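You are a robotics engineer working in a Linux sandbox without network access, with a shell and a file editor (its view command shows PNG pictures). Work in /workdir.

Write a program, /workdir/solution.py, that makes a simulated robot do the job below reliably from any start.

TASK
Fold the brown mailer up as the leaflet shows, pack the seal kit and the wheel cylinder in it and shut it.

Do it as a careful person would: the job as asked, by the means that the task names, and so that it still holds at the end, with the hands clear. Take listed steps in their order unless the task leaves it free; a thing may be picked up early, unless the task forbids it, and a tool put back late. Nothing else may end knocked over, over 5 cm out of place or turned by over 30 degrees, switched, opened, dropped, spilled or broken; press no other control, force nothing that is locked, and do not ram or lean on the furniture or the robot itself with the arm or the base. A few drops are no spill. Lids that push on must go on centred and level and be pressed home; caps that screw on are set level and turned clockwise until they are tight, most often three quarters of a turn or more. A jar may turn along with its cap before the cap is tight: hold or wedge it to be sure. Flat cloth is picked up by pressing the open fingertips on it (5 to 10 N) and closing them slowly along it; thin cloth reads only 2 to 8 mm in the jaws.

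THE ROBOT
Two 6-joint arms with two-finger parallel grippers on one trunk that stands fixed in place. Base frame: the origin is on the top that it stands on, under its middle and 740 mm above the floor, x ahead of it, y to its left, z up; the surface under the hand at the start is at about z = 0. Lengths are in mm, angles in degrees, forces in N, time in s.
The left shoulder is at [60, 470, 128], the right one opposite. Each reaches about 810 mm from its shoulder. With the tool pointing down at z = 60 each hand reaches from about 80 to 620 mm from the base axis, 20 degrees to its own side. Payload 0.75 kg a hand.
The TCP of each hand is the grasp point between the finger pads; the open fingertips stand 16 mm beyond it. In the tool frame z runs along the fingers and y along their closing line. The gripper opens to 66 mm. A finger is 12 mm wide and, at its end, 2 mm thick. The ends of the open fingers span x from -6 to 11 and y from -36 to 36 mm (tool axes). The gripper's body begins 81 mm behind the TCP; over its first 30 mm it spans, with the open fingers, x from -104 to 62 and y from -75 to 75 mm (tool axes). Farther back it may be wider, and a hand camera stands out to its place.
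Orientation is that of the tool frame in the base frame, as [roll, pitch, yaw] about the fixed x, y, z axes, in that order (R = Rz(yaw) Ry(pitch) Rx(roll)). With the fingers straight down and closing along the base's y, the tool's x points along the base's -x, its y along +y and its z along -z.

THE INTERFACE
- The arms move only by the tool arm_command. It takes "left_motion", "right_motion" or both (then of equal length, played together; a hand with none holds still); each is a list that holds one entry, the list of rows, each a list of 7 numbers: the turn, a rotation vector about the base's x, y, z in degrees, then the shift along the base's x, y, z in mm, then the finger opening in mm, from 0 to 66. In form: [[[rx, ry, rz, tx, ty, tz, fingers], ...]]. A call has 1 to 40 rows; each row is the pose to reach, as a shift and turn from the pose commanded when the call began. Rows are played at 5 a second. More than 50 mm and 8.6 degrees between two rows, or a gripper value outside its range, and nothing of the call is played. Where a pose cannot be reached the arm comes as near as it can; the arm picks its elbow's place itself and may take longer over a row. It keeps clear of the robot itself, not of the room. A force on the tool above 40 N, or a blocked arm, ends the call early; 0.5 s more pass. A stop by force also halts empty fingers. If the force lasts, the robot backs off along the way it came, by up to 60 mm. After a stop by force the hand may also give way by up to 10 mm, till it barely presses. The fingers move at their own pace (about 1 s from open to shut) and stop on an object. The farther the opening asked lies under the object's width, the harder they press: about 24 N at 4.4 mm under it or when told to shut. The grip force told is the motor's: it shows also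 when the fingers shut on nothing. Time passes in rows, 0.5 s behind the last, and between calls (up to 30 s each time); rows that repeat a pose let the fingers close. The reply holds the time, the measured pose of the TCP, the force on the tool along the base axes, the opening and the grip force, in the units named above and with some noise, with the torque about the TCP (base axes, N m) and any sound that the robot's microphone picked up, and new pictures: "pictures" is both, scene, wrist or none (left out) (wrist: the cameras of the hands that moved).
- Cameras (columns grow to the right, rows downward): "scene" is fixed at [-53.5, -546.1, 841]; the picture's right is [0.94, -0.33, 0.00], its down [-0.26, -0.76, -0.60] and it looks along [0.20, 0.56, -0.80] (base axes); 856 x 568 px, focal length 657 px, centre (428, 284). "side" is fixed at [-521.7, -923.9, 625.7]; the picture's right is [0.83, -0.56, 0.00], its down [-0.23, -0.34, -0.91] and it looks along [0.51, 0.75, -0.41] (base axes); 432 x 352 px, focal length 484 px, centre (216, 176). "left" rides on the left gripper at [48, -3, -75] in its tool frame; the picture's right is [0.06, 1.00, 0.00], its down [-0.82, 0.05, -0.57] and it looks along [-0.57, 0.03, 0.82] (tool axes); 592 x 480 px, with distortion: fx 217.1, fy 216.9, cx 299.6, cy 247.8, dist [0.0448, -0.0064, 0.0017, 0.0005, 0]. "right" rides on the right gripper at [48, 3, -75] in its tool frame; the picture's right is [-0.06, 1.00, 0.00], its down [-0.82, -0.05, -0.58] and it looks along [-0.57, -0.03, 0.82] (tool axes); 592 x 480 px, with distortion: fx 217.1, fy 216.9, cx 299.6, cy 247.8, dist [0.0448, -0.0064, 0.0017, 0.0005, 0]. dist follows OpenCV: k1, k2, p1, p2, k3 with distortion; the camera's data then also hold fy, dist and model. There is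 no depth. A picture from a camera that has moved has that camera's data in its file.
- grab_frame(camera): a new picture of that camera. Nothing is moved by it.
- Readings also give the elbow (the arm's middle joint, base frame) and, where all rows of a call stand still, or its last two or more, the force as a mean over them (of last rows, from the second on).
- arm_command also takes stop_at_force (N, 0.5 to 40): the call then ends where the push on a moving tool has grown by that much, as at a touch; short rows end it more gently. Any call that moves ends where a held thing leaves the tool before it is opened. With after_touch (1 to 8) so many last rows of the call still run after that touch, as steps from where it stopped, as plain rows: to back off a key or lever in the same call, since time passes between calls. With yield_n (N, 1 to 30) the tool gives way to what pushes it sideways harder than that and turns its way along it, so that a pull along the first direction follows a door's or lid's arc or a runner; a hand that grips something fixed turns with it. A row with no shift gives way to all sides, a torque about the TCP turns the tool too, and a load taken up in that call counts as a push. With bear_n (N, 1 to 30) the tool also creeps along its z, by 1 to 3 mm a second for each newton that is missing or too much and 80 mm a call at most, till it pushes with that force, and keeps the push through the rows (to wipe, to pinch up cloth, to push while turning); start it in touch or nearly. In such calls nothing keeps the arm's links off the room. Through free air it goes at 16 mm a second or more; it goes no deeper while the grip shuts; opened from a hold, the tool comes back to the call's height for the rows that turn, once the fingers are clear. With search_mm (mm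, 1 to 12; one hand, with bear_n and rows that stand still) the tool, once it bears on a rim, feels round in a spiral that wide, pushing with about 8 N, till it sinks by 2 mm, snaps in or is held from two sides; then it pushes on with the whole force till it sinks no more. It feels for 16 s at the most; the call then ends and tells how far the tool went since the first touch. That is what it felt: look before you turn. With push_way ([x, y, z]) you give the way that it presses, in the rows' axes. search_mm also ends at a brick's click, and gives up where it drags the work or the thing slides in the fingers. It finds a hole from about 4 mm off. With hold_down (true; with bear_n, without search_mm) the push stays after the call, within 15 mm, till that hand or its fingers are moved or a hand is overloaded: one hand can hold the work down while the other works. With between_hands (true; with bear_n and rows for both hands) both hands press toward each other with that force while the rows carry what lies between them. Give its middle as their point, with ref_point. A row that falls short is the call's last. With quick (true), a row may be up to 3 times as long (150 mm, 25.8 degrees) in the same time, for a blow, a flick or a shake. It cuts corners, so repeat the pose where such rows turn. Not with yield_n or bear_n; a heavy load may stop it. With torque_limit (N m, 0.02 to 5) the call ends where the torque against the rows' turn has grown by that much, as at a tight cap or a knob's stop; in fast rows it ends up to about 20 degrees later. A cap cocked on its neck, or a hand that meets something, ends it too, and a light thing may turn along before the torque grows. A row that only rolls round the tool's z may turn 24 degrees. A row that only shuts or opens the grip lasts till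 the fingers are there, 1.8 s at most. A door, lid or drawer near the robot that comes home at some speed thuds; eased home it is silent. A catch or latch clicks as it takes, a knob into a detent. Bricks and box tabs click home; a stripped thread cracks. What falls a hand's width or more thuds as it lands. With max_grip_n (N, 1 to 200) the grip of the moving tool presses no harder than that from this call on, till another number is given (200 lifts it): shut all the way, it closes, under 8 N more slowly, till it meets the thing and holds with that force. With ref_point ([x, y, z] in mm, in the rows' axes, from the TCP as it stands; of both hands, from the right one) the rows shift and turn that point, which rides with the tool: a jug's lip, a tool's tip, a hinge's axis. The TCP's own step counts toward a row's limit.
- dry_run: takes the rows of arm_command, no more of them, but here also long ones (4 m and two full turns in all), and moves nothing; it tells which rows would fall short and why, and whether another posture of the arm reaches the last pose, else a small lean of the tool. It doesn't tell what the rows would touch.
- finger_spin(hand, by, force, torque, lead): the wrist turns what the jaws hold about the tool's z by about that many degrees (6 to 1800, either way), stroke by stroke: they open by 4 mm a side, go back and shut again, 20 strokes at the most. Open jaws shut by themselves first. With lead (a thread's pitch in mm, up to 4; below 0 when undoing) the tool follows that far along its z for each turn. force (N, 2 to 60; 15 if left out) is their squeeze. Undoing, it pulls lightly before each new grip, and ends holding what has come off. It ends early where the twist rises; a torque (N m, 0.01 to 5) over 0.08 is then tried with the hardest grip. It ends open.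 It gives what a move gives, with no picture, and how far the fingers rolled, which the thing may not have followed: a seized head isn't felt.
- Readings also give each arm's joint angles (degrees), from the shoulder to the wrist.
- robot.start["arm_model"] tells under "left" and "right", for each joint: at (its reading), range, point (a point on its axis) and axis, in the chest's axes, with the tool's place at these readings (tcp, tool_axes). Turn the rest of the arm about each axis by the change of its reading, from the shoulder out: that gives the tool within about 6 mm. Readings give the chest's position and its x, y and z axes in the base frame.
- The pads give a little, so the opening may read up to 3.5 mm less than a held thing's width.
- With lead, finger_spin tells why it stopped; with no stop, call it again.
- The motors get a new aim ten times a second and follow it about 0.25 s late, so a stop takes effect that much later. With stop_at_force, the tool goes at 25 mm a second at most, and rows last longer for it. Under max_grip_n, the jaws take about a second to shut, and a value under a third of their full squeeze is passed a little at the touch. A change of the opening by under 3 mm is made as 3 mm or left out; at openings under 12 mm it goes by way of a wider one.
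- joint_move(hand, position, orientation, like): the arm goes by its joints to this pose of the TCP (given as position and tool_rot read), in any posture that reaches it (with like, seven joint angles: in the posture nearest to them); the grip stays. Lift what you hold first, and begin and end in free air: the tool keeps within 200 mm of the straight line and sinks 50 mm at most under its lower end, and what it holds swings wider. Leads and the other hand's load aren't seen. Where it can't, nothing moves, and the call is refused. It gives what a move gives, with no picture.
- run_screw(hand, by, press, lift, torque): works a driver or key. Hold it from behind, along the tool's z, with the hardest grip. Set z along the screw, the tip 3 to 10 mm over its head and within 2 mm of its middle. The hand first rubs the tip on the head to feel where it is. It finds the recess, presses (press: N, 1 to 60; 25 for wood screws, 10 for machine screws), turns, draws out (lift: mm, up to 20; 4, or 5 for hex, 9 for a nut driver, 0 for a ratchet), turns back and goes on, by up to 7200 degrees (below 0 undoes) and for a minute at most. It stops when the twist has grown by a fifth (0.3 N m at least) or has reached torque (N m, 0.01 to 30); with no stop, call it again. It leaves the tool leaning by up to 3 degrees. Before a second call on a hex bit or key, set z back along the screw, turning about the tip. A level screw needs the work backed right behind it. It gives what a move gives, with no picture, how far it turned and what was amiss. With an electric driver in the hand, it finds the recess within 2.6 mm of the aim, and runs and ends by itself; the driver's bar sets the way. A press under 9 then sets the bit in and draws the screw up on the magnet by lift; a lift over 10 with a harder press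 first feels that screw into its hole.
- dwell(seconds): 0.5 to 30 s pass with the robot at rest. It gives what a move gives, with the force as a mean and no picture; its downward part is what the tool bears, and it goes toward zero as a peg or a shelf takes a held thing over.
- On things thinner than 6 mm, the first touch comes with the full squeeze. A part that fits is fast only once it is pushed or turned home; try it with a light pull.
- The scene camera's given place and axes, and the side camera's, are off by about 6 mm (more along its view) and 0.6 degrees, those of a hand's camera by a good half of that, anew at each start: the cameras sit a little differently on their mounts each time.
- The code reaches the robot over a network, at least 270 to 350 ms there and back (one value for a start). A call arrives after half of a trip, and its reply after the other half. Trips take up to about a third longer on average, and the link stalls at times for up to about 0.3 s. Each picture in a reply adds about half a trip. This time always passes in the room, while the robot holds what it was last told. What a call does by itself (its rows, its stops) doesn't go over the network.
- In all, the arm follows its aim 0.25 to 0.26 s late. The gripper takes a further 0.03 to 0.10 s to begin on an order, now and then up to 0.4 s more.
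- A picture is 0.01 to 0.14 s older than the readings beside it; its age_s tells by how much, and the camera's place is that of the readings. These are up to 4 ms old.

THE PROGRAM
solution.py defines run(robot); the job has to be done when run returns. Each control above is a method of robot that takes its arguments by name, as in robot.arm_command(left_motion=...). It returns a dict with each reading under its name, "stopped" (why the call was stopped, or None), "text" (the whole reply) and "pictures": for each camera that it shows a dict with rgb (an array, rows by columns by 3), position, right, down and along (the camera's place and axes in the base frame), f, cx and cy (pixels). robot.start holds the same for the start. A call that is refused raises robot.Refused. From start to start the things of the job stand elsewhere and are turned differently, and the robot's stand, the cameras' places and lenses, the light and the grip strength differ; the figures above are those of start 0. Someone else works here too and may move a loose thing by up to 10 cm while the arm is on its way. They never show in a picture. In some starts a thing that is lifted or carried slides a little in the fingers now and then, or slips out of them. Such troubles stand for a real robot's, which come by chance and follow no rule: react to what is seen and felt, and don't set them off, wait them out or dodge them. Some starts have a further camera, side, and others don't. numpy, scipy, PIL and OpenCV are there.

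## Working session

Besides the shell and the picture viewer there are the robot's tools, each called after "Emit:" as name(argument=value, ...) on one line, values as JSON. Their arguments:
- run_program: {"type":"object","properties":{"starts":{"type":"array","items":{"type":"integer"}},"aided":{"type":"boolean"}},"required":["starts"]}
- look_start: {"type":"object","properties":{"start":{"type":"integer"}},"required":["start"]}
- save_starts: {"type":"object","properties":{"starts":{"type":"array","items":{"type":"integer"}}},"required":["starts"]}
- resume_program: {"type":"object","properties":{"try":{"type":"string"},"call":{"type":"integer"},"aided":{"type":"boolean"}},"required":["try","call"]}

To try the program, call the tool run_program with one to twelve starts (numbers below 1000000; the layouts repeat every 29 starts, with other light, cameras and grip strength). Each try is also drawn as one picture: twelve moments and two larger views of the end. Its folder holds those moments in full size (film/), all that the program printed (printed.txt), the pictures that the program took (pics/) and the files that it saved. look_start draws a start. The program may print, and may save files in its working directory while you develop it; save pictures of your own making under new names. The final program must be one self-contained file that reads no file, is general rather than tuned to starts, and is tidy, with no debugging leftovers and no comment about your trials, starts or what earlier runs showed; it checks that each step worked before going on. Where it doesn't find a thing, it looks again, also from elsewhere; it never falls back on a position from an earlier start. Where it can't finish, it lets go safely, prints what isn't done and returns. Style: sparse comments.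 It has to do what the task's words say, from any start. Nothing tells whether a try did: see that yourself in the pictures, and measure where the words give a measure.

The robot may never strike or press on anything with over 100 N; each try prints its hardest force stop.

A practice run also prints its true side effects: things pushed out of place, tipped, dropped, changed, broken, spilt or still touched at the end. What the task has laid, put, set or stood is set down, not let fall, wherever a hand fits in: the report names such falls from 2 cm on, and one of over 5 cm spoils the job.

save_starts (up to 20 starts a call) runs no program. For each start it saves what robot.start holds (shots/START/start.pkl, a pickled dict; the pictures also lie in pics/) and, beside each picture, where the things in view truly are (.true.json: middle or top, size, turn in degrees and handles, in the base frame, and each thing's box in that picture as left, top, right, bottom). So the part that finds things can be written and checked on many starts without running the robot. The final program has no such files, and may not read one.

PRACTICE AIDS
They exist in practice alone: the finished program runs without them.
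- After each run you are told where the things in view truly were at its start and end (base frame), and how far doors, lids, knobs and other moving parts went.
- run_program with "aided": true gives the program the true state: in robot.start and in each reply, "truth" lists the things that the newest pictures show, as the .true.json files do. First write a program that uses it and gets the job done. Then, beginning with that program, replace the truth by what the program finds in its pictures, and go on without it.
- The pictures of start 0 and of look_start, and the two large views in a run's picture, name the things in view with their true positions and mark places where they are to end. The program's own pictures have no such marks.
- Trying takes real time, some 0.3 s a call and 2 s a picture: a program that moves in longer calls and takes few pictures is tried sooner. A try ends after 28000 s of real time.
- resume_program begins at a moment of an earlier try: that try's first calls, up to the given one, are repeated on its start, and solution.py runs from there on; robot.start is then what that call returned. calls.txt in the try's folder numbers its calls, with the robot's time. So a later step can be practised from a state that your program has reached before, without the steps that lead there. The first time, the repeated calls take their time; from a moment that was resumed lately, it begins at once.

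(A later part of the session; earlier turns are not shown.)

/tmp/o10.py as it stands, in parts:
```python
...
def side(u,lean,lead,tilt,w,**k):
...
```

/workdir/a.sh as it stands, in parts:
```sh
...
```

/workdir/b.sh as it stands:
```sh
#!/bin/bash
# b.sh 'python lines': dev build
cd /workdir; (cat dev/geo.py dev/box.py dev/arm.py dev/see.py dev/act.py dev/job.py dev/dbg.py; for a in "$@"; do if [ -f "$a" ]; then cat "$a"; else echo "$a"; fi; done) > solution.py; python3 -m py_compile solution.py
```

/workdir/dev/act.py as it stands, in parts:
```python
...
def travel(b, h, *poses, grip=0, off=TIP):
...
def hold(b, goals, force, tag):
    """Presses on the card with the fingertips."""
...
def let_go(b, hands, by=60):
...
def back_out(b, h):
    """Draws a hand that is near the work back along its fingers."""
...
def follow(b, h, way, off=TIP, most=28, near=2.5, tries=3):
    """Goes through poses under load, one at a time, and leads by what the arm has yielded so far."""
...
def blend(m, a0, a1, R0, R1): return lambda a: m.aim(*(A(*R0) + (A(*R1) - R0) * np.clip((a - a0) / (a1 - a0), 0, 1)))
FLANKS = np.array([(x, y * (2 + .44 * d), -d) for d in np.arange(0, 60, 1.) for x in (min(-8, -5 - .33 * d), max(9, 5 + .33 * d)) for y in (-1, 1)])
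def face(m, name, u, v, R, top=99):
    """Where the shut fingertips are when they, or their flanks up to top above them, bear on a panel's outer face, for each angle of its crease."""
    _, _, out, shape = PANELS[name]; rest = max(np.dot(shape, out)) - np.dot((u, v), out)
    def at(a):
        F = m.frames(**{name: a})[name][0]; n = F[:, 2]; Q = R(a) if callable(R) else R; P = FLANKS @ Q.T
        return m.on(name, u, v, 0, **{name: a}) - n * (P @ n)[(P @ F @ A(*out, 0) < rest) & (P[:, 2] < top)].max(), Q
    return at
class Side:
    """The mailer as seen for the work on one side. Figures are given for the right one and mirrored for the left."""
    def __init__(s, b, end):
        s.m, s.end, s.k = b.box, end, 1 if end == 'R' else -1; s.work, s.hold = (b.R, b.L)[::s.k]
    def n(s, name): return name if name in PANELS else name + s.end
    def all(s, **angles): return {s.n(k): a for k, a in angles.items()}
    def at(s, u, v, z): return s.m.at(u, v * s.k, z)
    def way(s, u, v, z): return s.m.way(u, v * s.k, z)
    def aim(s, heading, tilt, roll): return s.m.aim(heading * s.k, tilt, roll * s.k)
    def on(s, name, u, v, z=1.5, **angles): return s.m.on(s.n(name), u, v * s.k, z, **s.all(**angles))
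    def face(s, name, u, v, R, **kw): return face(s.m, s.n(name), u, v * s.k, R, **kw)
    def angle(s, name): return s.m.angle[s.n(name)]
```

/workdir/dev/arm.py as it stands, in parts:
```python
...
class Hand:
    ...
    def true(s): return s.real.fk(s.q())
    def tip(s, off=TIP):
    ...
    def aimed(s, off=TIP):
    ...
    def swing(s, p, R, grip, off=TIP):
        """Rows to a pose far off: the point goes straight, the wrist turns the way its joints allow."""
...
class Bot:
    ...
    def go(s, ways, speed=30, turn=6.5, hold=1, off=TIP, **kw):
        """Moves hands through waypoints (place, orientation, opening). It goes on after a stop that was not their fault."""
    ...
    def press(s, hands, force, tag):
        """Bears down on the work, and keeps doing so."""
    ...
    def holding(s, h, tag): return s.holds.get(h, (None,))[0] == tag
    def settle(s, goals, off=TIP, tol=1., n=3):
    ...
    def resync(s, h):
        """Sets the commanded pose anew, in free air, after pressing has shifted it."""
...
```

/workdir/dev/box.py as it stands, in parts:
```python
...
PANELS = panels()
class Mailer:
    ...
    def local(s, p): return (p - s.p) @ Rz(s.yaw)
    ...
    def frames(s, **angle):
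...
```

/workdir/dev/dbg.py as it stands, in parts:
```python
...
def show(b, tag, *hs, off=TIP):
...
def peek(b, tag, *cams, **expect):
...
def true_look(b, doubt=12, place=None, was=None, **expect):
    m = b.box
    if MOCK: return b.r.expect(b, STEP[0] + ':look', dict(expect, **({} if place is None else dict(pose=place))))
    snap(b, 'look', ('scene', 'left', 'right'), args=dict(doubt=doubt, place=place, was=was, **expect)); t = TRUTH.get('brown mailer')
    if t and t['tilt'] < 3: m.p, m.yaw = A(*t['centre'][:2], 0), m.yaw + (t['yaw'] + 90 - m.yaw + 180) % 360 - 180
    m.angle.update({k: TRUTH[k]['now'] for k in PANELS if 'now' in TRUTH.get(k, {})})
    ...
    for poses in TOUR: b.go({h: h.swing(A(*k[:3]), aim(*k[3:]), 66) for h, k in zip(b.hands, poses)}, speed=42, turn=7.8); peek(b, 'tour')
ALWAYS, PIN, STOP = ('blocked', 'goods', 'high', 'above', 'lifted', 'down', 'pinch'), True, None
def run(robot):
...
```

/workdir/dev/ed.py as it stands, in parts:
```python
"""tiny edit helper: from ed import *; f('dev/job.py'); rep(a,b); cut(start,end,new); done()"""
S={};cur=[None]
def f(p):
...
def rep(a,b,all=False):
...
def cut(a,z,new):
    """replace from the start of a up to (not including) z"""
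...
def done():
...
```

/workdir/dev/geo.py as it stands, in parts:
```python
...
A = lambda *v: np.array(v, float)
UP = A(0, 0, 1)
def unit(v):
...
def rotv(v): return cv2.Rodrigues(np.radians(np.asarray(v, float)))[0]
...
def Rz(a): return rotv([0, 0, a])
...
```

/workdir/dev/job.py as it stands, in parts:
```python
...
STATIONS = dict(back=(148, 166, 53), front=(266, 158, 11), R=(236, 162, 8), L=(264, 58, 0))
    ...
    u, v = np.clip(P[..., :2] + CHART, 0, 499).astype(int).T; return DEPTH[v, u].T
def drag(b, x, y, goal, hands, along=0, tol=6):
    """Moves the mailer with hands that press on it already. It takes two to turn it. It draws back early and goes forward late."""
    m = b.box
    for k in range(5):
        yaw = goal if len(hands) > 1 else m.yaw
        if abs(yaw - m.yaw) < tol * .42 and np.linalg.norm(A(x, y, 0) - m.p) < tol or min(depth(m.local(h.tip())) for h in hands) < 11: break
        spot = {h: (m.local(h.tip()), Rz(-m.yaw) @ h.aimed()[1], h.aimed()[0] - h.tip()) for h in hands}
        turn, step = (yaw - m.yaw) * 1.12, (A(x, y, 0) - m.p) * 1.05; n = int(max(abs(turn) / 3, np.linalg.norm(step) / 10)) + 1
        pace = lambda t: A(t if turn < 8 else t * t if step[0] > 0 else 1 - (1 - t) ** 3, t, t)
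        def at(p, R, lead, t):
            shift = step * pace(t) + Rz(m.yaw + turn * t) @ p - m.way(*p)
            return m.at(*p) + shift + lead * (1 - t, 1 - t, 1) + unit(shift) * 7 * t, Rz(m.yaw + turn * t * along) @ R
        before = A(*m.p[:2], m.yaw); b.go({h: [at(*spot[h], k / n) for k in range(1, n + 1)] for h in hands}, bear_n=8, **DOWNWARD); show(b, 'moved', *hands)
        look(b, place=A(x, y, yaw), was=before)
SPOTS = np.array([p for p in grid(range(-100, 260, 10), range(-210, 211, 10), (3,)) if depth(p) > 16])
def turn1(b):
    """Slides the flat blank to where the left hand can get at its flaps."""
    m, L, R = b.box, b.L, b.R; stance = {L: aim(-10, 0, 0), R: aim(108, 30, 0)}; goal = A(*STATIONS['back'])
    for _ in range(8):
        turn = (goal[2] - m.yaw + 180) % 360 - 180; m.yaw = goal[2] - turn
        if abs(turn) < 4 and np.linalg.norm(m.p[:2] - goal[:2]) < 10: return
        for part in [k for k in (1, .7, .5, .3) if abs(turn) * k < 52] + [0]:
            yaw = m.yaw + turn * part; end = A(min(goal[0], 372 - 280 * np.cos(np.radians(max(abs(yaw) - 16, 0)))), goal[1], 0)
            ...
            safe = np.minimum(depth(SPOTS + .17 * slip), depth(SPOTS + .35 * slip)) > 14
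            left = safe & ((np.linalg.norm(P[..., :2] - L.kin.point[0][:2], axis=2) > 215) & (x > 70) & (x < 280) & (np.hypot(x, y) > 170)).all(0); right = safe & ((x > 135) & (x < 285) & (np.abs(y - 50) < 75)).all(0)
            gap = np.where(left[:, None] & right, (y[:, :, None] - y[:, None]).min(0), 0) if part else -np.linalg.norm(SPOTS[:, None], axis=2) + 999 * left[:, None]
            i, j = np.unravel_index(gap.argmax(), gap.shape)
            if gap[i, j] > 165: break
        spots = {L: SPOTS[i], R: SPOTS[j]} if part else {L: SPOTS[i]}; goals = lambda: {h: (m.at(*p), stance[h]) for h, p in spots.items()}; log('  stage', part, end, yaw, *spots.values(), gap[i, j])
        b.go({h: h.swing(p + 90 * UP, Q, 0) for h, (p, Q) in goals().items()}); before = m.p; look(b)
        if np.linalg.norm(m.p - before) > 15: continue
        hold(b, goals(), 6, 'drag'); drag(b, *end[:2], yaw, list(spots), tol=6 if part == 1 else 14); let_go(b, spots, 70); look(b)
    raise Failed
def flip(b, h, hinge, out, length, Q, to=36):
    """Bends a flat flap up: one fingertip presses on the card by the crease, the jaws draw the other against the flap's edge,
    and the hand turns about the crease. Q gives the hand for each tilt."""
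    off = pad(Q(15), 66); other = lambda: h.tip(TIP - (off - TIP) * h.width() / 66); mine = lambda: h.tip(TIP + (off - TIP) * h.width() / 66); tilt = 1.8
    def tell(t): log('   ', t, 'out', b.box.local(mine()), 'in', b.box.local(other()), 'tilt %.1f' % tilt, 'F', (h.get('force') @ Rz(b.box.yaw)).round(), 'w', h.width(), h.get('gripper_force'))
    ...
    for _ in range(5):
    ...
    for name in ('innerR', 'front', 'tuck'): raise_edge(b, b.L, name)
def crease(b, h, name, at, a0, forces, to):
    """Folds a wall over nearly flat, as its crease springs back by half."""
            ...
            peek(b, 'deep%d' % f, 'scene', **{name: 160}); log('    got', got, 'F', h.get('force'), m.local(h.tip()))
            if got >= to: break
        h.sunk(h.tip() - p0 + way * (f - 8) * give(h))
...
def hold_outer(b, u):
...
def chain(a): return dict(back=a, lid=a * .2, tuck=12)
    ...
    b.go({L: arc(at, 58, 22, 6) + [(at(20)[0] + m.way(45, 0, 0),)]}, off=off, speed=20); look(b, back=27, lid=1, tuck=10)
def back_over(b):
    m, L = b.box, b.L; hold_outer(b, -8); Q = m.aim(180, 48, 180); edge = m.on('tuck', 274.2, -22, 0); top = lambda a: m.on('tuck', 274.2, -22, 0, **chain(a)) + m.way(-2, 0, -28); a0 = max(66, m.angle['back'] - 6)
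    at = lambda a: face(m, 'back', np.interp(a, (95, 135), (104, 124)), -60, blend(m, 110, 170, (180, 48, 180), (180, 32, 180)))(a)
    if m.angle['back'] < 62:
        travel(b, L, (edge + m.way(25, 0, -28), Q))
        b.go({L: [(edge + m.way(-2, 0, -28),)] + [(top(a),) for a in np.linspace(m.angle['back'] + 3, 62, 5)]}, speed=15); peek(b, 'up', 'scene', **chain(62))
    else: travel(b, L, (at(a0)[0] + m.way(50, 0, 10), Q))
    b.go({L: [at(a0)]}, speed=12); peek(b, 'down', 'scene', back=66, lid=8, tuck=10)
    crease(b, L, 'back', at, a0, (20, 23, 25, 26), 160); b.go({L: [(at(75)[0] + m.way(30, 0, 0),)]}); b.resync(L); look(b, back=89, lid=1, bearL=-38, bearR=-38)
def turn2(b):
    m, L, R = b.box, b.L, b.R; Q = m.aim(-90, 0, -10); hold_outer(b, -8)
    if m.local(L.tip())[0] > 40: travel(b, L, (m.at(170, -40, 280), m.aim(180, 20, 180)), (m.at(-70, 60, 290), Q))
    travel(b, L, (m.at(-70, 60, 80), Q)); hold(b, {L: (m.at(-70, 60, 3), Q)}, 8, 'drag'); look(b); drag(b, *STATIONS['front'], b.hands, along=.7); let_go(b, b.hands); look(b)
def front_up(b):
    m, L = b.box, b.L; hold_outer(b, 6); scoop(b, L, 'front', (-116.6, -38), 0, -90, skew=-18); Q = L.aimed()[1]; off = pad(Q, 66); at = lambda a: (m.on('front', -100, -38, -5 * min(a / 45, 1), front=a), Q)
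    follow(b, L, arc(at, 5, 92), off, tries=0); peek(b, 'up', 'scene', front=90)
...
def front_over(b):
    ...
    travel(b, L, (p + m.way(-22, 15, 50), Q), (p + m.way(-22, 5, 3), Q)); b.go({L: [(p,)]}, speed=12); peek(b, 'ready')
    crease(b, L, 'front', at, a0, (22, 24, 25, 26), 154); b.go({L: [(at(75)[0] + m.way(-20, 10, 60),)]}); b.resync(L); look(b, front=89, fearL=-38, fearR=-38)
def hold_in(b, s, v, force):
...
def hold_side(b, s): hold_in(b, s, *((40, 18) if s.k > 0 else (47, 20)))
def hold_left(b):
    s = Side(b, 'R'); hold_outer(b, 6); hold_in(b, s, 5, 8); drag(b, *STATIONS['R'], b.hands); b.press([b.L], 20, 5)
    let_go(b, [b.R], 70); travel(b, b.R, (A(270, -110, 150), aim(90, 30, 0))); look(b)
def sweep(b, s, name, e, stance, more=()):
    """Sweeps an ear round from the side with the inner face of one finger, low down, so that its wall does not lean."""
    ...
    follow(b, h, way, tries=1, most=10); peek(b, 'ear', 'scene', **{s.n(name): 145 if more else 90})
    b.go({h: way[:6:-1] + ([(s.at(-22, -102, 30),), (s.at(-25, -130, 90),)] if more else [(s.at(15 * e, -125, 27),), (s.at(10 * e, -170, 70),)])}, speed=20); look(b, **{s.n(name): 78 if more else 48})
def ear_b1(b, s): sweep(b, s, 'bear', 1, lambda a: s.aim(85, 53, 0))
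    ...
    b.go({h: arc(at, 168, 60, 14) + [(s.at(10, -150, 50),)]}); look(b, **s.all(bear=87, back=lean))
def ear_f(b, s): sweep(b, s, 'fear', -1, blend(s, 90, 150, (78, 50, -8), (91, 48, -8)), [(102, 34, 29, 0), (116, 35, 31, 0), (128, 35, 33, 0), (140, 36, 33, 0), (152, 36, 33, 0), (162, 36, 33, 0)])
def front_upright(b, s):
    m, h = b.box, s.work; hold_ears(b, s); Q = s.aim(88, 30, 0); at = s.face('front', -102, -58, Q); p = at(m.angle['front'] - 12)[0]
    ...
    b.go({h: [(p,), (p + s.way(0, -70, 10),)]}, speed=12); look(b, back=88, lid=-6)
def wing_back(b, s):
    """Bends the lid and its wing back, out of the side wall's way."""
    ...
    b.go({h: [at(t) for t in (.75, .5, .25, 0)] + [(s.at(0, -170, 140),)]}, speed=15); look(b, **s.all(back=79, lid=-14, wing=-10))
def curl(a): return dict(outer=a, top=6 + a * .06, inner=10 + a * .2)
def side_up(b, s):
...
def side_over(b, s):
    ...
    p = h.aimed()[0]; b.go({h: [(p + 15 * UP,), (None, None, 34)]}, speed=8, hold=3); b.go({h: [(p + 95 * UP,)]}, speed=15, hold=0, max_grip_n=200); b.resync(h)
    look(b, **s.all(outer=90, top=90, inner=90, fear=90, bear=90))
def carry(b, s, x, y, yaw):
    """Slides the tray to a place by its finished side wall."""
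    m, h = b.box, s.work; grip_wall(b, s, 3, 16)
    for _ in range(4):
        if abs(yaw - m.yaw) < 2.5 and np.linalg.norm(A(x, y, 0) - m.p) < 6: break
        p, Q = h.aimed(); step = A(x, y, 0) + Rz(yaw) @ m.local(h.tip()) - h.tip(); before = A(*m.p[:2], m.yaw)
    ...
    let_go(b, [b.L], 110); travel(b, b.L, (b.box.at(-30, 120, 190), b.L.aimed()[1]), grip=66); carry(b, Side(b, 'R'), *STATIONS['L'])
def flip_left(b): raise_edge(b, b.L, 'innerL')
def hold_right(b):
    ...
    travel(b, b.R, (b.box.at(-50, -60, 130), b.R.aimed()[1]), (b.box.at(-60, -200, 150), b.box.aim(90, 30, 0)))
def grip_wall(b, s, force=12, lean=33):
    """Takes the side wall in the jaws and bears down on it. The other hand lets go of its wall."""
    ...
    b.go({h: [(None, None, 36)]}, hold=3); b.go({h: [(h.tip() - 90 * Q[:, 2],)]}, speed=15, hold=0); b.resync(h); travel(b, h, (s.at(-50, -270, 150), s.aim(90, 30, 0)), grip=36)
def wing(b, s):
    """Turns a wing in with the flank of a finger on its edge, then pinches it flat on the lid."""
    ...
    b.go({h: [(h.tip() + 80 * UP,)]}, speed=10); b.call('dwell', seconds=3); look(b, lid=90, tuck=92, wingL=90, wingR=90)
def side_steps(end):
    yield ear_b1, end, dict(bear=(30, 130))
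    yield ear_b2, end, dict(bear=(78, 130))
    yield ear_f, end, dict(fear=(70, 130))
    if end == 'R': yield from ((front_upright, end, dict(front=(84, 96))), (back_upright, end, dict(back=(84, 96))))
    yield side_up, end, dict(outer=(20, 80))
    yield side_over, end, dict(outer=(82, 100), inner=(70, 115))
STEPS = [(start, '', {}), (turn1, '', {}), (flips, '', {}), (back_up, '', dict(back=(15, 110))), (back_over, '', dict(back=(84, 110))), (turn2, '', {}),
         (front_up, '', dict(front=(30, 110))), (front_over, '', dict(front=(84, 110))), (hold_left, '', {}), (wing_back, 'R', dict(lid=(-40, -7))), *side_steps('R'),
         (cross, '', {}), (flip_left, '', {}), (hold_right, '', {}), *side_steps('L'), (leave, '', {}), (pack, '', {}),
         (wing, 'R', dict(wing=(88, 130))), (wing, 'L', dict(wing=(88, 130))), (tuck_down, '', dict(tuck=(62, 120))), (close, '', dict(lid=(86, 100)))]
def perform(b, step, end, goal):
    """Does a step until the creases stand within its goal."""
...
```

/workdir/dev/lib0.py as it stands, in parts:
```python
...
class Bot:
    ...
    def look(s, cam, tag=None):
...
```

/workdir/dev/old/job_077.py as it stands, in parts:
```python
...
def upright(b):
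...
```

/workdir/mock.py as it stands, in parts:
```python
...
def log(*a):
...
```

```bash
cd /workdir/dev
python3 - <<'E'
from ed import *
f('dev/act.py')
cut("def face(","class Side",'''def face(m, name, u, v, R, top=99, inner=False):
    """Where the shut fingertips are when they, or their flanks up to top above them, bear on a panel's outer (or inner) face, for each angle of its crease."""
    _, _, out, shape = PANELS[name]; rest = max(np.dot(shape, out)) - np.dot((u, v), out)
    def at(a, **others):
        F, t = m.frames(**{name: a}, **others)[name]; n = F[:, 2] * (-1 if inner else 1); Q = R(a) if callable(R) else R; P = FLANKS @ Q.T
        return F @ A(u, v, 3 * inner) + t - n * (P @ n)[(P @ F @ A(*out, 0) < rest) & (P[:, 2] < top)].max(), Q
    return at
def clasp(b, h, pose):
    """Takes an upright wall in the jaws from above."""
    p, Q = pose(); travel(b, h, (p - 80 * Q[:, 2], Q), grip=40); look(b); p, Q = pose()
    b.settle({h: (p - 45 * Q[:, 2], Q)}, n=2); b.go({h: [(p,)]}, speed=12); b.settle({h: (p, Q)}, n=1, tol=2); b.go({h: [(None, None, 0)]}, hold=6)
def unclasp(b, h):
    b.go({h: [(None, None, 36)]}, hold=3); b.go({h: [(h.tip() - 80 * h.true()[1][:, 2],)]}, speed=15, hold=0); b.resync(h)
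def carry(b, h, pose, x, y, yaw):
    """Slides the mailer to a place by one of its walls."""
    m = b.box
    for k in range(4):
        if abs(yaw - m.yaw) < 2.5 + k and np.linalg.norm(A(x, y, 0) - m.p) < 6 + 2 * k: return
        clasp(b, h, pose); before = A(*m.p[:2], m.yaw); R = Rz(yaw - m.yaw); goal = A(x, y, 1.5) + R @ (h.tip() - m.p), R @ h.aimed()[1]
        b.go({h: [goal]}, speed=14, turn=3.5); b.settle({h: goal}, n=1, tol=2); show(b, 'carried', h); unclasp(b, h); look(b, place=A(x, y, yaw), was=before)
    raise Failed
''')
f('dev/job.py')
cut("        spots = {L: SPOTS[i], R","def flip(",'''        spots = {L: SPOTS[i], R: SPOTS[j]} if part else {L: SPOTS[i]}; goals = lambda: {h: (m.at(*p), stance[h]) for h, p in spots.items()}; log('  stage', part, end, yaw, *spots.values(), gap[i, j])
        b.go({h: h.swing(p + 90 * UP, Q, 0) for h, (p, Q) in goals().items()}); before = m.p; look(b)
        if np.linalg.norm(m.p - before) > 15: continue
        try: hold(b, goals(), 6, 'drag'); drag(b, *end[:2], yaw, list(spots), 6 if part == 1 else 14); let_go(b, spots, 70); look(b)
        except Blocked:
            for h in spots: back_out(b, h)
            look(b, place=A(*end[:2], yaw), was=A(*m.p[:2], m.yaw))
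    raise Failed
''')
rep("    for _ in range(8):\n        turn = (goal[2]","    for k in range(10):\n        turn = (goal[2]")
rep("if abs(turn) < 4 and np.linalg.norm(m.p[:2] - goal[:2]) < 10: return","if abs(turn) < 4 + k / 3 and np.linalg.norm(m.p[:2] - goal[:2]) < 10 + k: return")
rep("for part in [k for k in (1, .7, .5, .3) if abs(turn) * k < 52] + [0]:","for part in [f for f in (1, .7, .5, .3) if abs(turn) * f < 52] + [0]:")
rep("            left = safe & ((np.linalg.norm(P[..., :2] - L.kin.point[0][:2], axis=2) > 215) & (x > 70)","            far = np.linalg.norm(P[..., :2] - L.kin.point[0][:2], axis=2).min(0); left = safe & (far > 215) & ((x > 70)")
rep("i, j = np.unravel_index(gap.argmax(), gap.shape)","i, j = np.unravel_index((gap + (gap > 165) * (200 + 1.3 * np.minimum(far, 275)[:, None])).argmax(), gap.shape)")
rep("def drag(b, x, y, goal, hands, along=0, tol=6):","def drag(b, x, y, goal, hands, tol):")
rep("Moves the mailer with hands","Moves the flat blank with hands")
rep("(m.local(h.tip()), Rz(-m.yaw) @ h.aimed()[1], h.aimed()[0] - h.tip())","(m.local(h.tip()), h.aimed()[0] - h.tip())")
rep("def at(p, R, lead, t):","def at(p, lead, t):")
rep("unit(shift) * 7 * t, Rz(m.yaw + turn * t * along) @ R","unit(shift) * 7 * t,")
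rep("    for k in range(5):\n        yaw = goal if","    for _ in range(4):\n        yaw = goal if")
cut("def back_over(b)","def front_up",'''def back_over(b):
    m, L = b.box, b.L; hold_outer(b, -8); Q = m.aim(180, 48, 180); k = dict(m.angle); a0 = max(66, k['back'] - 6)
    at = lambda a: face(m, 'back', np.interp(a, (95, 135), (104, 124)), -60, blend(m, 110, 170, (180, 48, 180), (180, 32, 180)))(a)
    if k['back'] < 62:
        lift = lambda t: face(m, 'tuck', 243 + 19 * t, -22, Q)(k['tuck'], back=k['back'] - 3 + (67 - k['back']) * t, lid=k['lid'] + 12 * t); p = lift(0)[0]
        travel(b, L, (p + m.way(24, 0, 6), Q)); b.go({L: [lift(t) for t in np.linspace(0, 1, 7)]}, speed=15); peek(b, 'up', 'scene', **chain(62))
    else: travel(b, L, (at(a0)[0] + m.way(50, 0, 10), Q))
    b.go({L: [at(a0)]}, speed=12); peek(b, 'down', 'scene', back=66, lid=8, tuck=10)
    crease(b, L, 'back', at, a0, (20, 23, 25, 26)); b.go({L: [(at(75)[0] + m.way(30, 0, 0),)]}); b.resync(L); look(b, back=93, lid=1, bearL=-38, bearR=-38)
def turn2(b):
    m, L, R = b.box, b.L, b.R; let_go(b, [R], 70); travel(b, R, (A(270, -110, 150), aim(90, 30, 0)))
    pose = lambda: (m.on('tuck', 250, 5), rotv(m.way(0, 90 - m.angle['back'] - m.angle['lid'] - m.angle['tuck'], 0)) @ m.aim(-90, 20, 180))
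    if L.tip()[2] < 200: travel(b, L, (m.at(130, -30, 250), m.aim(-150, 20, 180)), (m.at(90, 20, 290), pose()[1]))
    carry(b, L, pose, *STATIONS['front']); travel(b, L, (m.at(-110, 40, 230), m.aim(-45, 10, 180)), grip=36)
''')
rep("def crease(b, h, name, at, a0, forces, to):","def crease(b, h, name, at, a0, forces):")
rep("if got >= to: break","if got >= 159: break")
rep("(22, 24, 25, 26), 154)","(22, 24, 25, 26))");rep("look(b, front=89, fearL","look(b, front=93, fearL")
cut("def hold_left(b)","def sweep",'''def hold_left(b):
    m = b.box; let_go(b, [b.R], 70); travel(b, b.R, (A(270, -110, 150), aim(90, 30, 0)))
    carry(b, b.L, lambda: (m.on('front', -92, 15), rotv(m.way(0, m.angle['front'] - 90, 0)) @ m.aim(-90, 25, 180)), *STATIONS['R'])
''')
rep("(152, 36, 33, 0), (162, 36, 33, 0)])","(152, 36, 33, 0), (164, 36, 33, 0), (176, 36, 33, 0)])")
cut("def front_upright","def wing_back",'''def upright(b, s, name):
    """Nudges the front or back wall to just short of upright, where the side wall fits over its ear."""
    m, h = b.box, s.work; hold_side(b, s); Q = s.aim(88, 30, 0) if name == 'front' else s.aim(80, 50, 0); over = 3
    def at(a, way):
        if name == 'front': return s.face('front', -102, -62, Q, inner=way < 0)(a)
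        return s.face('lid', 200, -60, Q, inner=way < 0)(m.angle['lid'], back=a)
    for _ in range(4):
        a = m.angle[name]; way = np.sign(87.5 - a); p = at(a - way * (11 if name == 'front' else 5), way)[0]; outside = p + s.way(0, -75, 45)
        if abs(a - 87.5) < 2: break
        travel(b, h, (outside, Q), (p + s.way(0, -35, 20), Q)); b.settle({h: (p, Q)}, n=2); follow(b, h, [at(87.5 + way * over, way)], tries=2, most=6, near=1); peek(b, 'nudge', 'scene')
        b.go({h: [(p,), (outside,)]}, speed=12); look(b, 5, **{name: 87}); over = np.clip(over + (87.5 - m.angle[name]) * way, 0, 12)
def front_upright(b, s): upright(b, s, 'front')
def back_upright(b, s): upright(b, s, 'back')
''')
cut("def wing_back","def curl",'''def lid_back(b, s):
    """Bends the lid back, out of the hands' way."""
    m, h = b.box, s.work; hold_side(b, s); Q = s.aim(38, 42, 150); k = dict(m.angle); mix = lambda name, to, t: k[s.n(name)] + (to - k[s.n(name)]) * t
    at = lambda t: (s.on('wing', 188, -100, 7, lid=mix('lid', -42, t), wing=mix('wing', -28, t)), Q)
    travel(b, h, (at(-.25)[0] + s.way(0, -10, 0), Q)); b.go({h: [at(t) for t in np.linspace(0, 1, 5)]}, speed=15); peek(b, 'bent', 'scene', lid=-40, wingR=-25)
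    b.go({h: [at(t) for t in (.75, .5, .25, 0)] + [(s.at(0, -130, 150),)]}, speed=15); look(b, **s.all(lid=-14, wing=-3))
''')
cut("def carry(b, s","def flip_left",'''def wall_pose(s, lean): return s.at(-8, -83.5, 44), rotv(s.m.way(0, -lean, 0)) @ s.aim(90, 0, 90)
def cross(b):
    m, s = b.box, Side(b, 'R'); let_go(b, [b.L], 110); travel(b, b.L, (m.at(-30, 120, 190), b.L.aimed()[1]), grip=66)
    carry(b, b.R, lambda: wall_pose(s, 16), *STATIONS['L']); park(b, s)
''')
cut("def grip_wall","def wing(",'''def park(b, s): travel(b, s.work, (s.at(-50, -270, 150), s.aim(90, 30, 0)), grip=36)
def grip_wall(b, s):
    """Takes the side wall in the jaws and bears down on it. The other hand lets go of its wall."""
    h = s.work; p, Q = wall_pose(s, 33)
    if b.holding(h, 'wall'): return
    loose(b, Side(b, 'L' if s.k > 0 else 'R')); travel(b, h, (p - 100 * Q[:, 2] + s.way(0, -60, 0), Q), grip=40); clasp(b, h, lambda: wall_pose(s, 33)); b.press([h], 12, 'wall'); show(b, 'wall', h); look(b)
def loose(b, s):
    if b.holding(s.work, 'wall'): unclasp(b, s.work); park(b, s)
''')
cut("def side_steps","def perform",'''def side_steps(end):
    yield ear_b1, end, dict(bear=(30, 130))
    yield ear_b2, end, dict(bear=(82, 130))
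    yield ear_f, end, dict(fear=(80, 130))
    yield side_up, end, dict(outer=(20, 80))
    if end == 'R': yield from ((front_upright, end, dict(front=(85, 90.5))), (back_upright, end, dict(back=(85, 90))))
    yield side_over, end, dict(outer=(82, 100), inner=(70, 115))
STEPS = [(start, '', {}), (turn1, '', {}), (flips, '', {}), (back_up, '', dict(back=(15, 110))), (back_over, '', dict(back=(88, 110))), (turn2, '', {}),
         (front_up, '', dict(front=(30, 110))), (front_over, '', dict(front=(88, 110))), (hold_left, '', {}), *side_steps('R'), (lid_back, 'R', dict(lid=(-40, -7))),
         (cross, '', {}), (flip_left, '', {}), (hold_right, '', {}), *side_steps('L'), (leave, '', {}), (pack, '', {}),
         (wing, 'R', dict(wing=(88, 130))), (wing, 'L', dict(wing=(88, 130))), (tuck_down, '', dict(tuck=(62, 120))), (close, '', dict(lid=(86, 100)))]
''')
rep("look(b, **s.all(outer=90, top=90, inner=90, fear=90, bear=90))","look(b, **s.all(outer=90, top=90, inner=90, fear=90, bear=90))")
rep("look(b, **{s.n(name): 78 if more else 48})","look(b, **(s.all(fear=85, front=80 if s.k > 0 else 88) if more else s.all(bear=48)))")
f('dev/dbg.py')
rep("if t and t['tilt'] < 3:","if t:")
rep("'down', 'pinch')","'down', 'pinch', 'up', 'over', 'ear')")
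done()
E
cd ..; ./b.sh 'look = true_look'; SUM=1 ./mock.py 6 | head -3;  OWN=1 Q=1 STOP=flip_left ./mock.py 6 | grep -E "^(back_over|turn2|hold_left|.*upright|side_overR|lid_back|cross)" | cut -c1-130 | sed 's/  */ /g;s/\. / /g;s/\.\]/]/g'
```

```text
mock ok
flips lwp 6; flips lfix 20(rail/polefoot); back_over lway 4(tip/tuck); turn2 UNRl -37; front_up lfix 18(block/pole); front_over lfix 9(block/pole); hold_left lway -4(rail/tuck); ear_b1R lway -1(rail/tuck); ear_b2R hh 7(cam/rail); ear_fR rwp 5; front_uprightR rway -4(finger/innerR); ear_b2L hh 17(rail/cam); side_overL hh 19(rail/cam)
turn1 r l11:-3; back_up l l2:-4,l14:-4,l24:-2,l27:1,l10:3; back_over l l14:-15,l24:-2; front_up r l11:2; hold_left r l11:3; ear_b1R r l11:-8,g22:4; ear_fR r g22:0; back_uprightR r l11:-9; wingR r l4:3
back_over:up [45 91 66] [ 50 69 -103] lway:4(tip/tuck)
back_over:down [53 66 47] [ 50 69 -103] lbox:2(cam/lid)
back_over:deep20 [52 53 65] [ 50 69 -103] hh:23(rail/block)
back_over:deep23 [52 53 65] [ 50 69 -103] 
back_over:deep25 [52 53 65] [ 50 69 -103] 
back_over:deep26 [52 53 65] [ 50 69 -103] 
back_over:look [51 69 46] [ 50 69 -103] hh:23(rail/block)
turn2:look [ -25 97 -128] [ 26 52 -53] 
turn2:look [ -28 70 -173] [ 26 52 -53] 
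hold_left:look [ 19 46 142] [ 26 52 -53] lway:-4(rail/tuck) lbox:-3(rail/tuck)
hold_left:look [ 18 48 144] [ 26 52 -53] lbox:-3(rail/tuck)
front_uprightR:nudge [ 53 28 105] [ 19 41 -34] rway:-4(finger/innerR) rbox:-2(finger/front)
front_uprightR:look [ 53 28 105] [ 21 38 -37] 
back_uprightR:nudge [ 53 28 105] [ 40 39 -54] rbox:-1(finger/lid)
back_uprightR:look [ 53 28 105] [ 45 47 -63] 
side_overR:look [ 53 28 105] [ -9 69 -113] rbox:1(finger/innerR)
side_overR:steer [ 53 28 105] [ -9 70 -113] 
side_overR:steer [ 53 28 105] [ -8 66 -112] 
side_overR:steer [ 53 28 105] [ -9 63 -111] rbox:-5(finger/topR)
side_overR:steer [ 53 28 105] [ -9 60 -111] rbox:-9(rail/innerR)
side_overR:steer [ 53 28 105] [ -10 62 -110] rbox:-15(rail/innerR)
side_overR:steer [ 53 28 105] [ -11 63 -109] rbox:-15(rail/innerR)
side_overR:steer [ 53 28 105] [ -12 65 -109] rbox:-15(rail/innerR)
side_overR:pinch [ 53 28 105] [ -12 67 -108] rbox:-6(finger/innerR)
side_overR:bear [ 53 28 105] [ -12 67 -108] rbox:-5(finger/innerR)
side_overR:look [ 53 28 105] [ -12 81 -111] 
lid_backR:bent [ 53 28 105] [ -24 35 -115] 
lid_backR:look [ 53 28 105] [-34 38 -98] 
cross:look [ 29 75 123] [ -15 88 -109] 
cross:look [ 29 75 123] [ -16 76 -101] 
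turn2 UNRl -37
```

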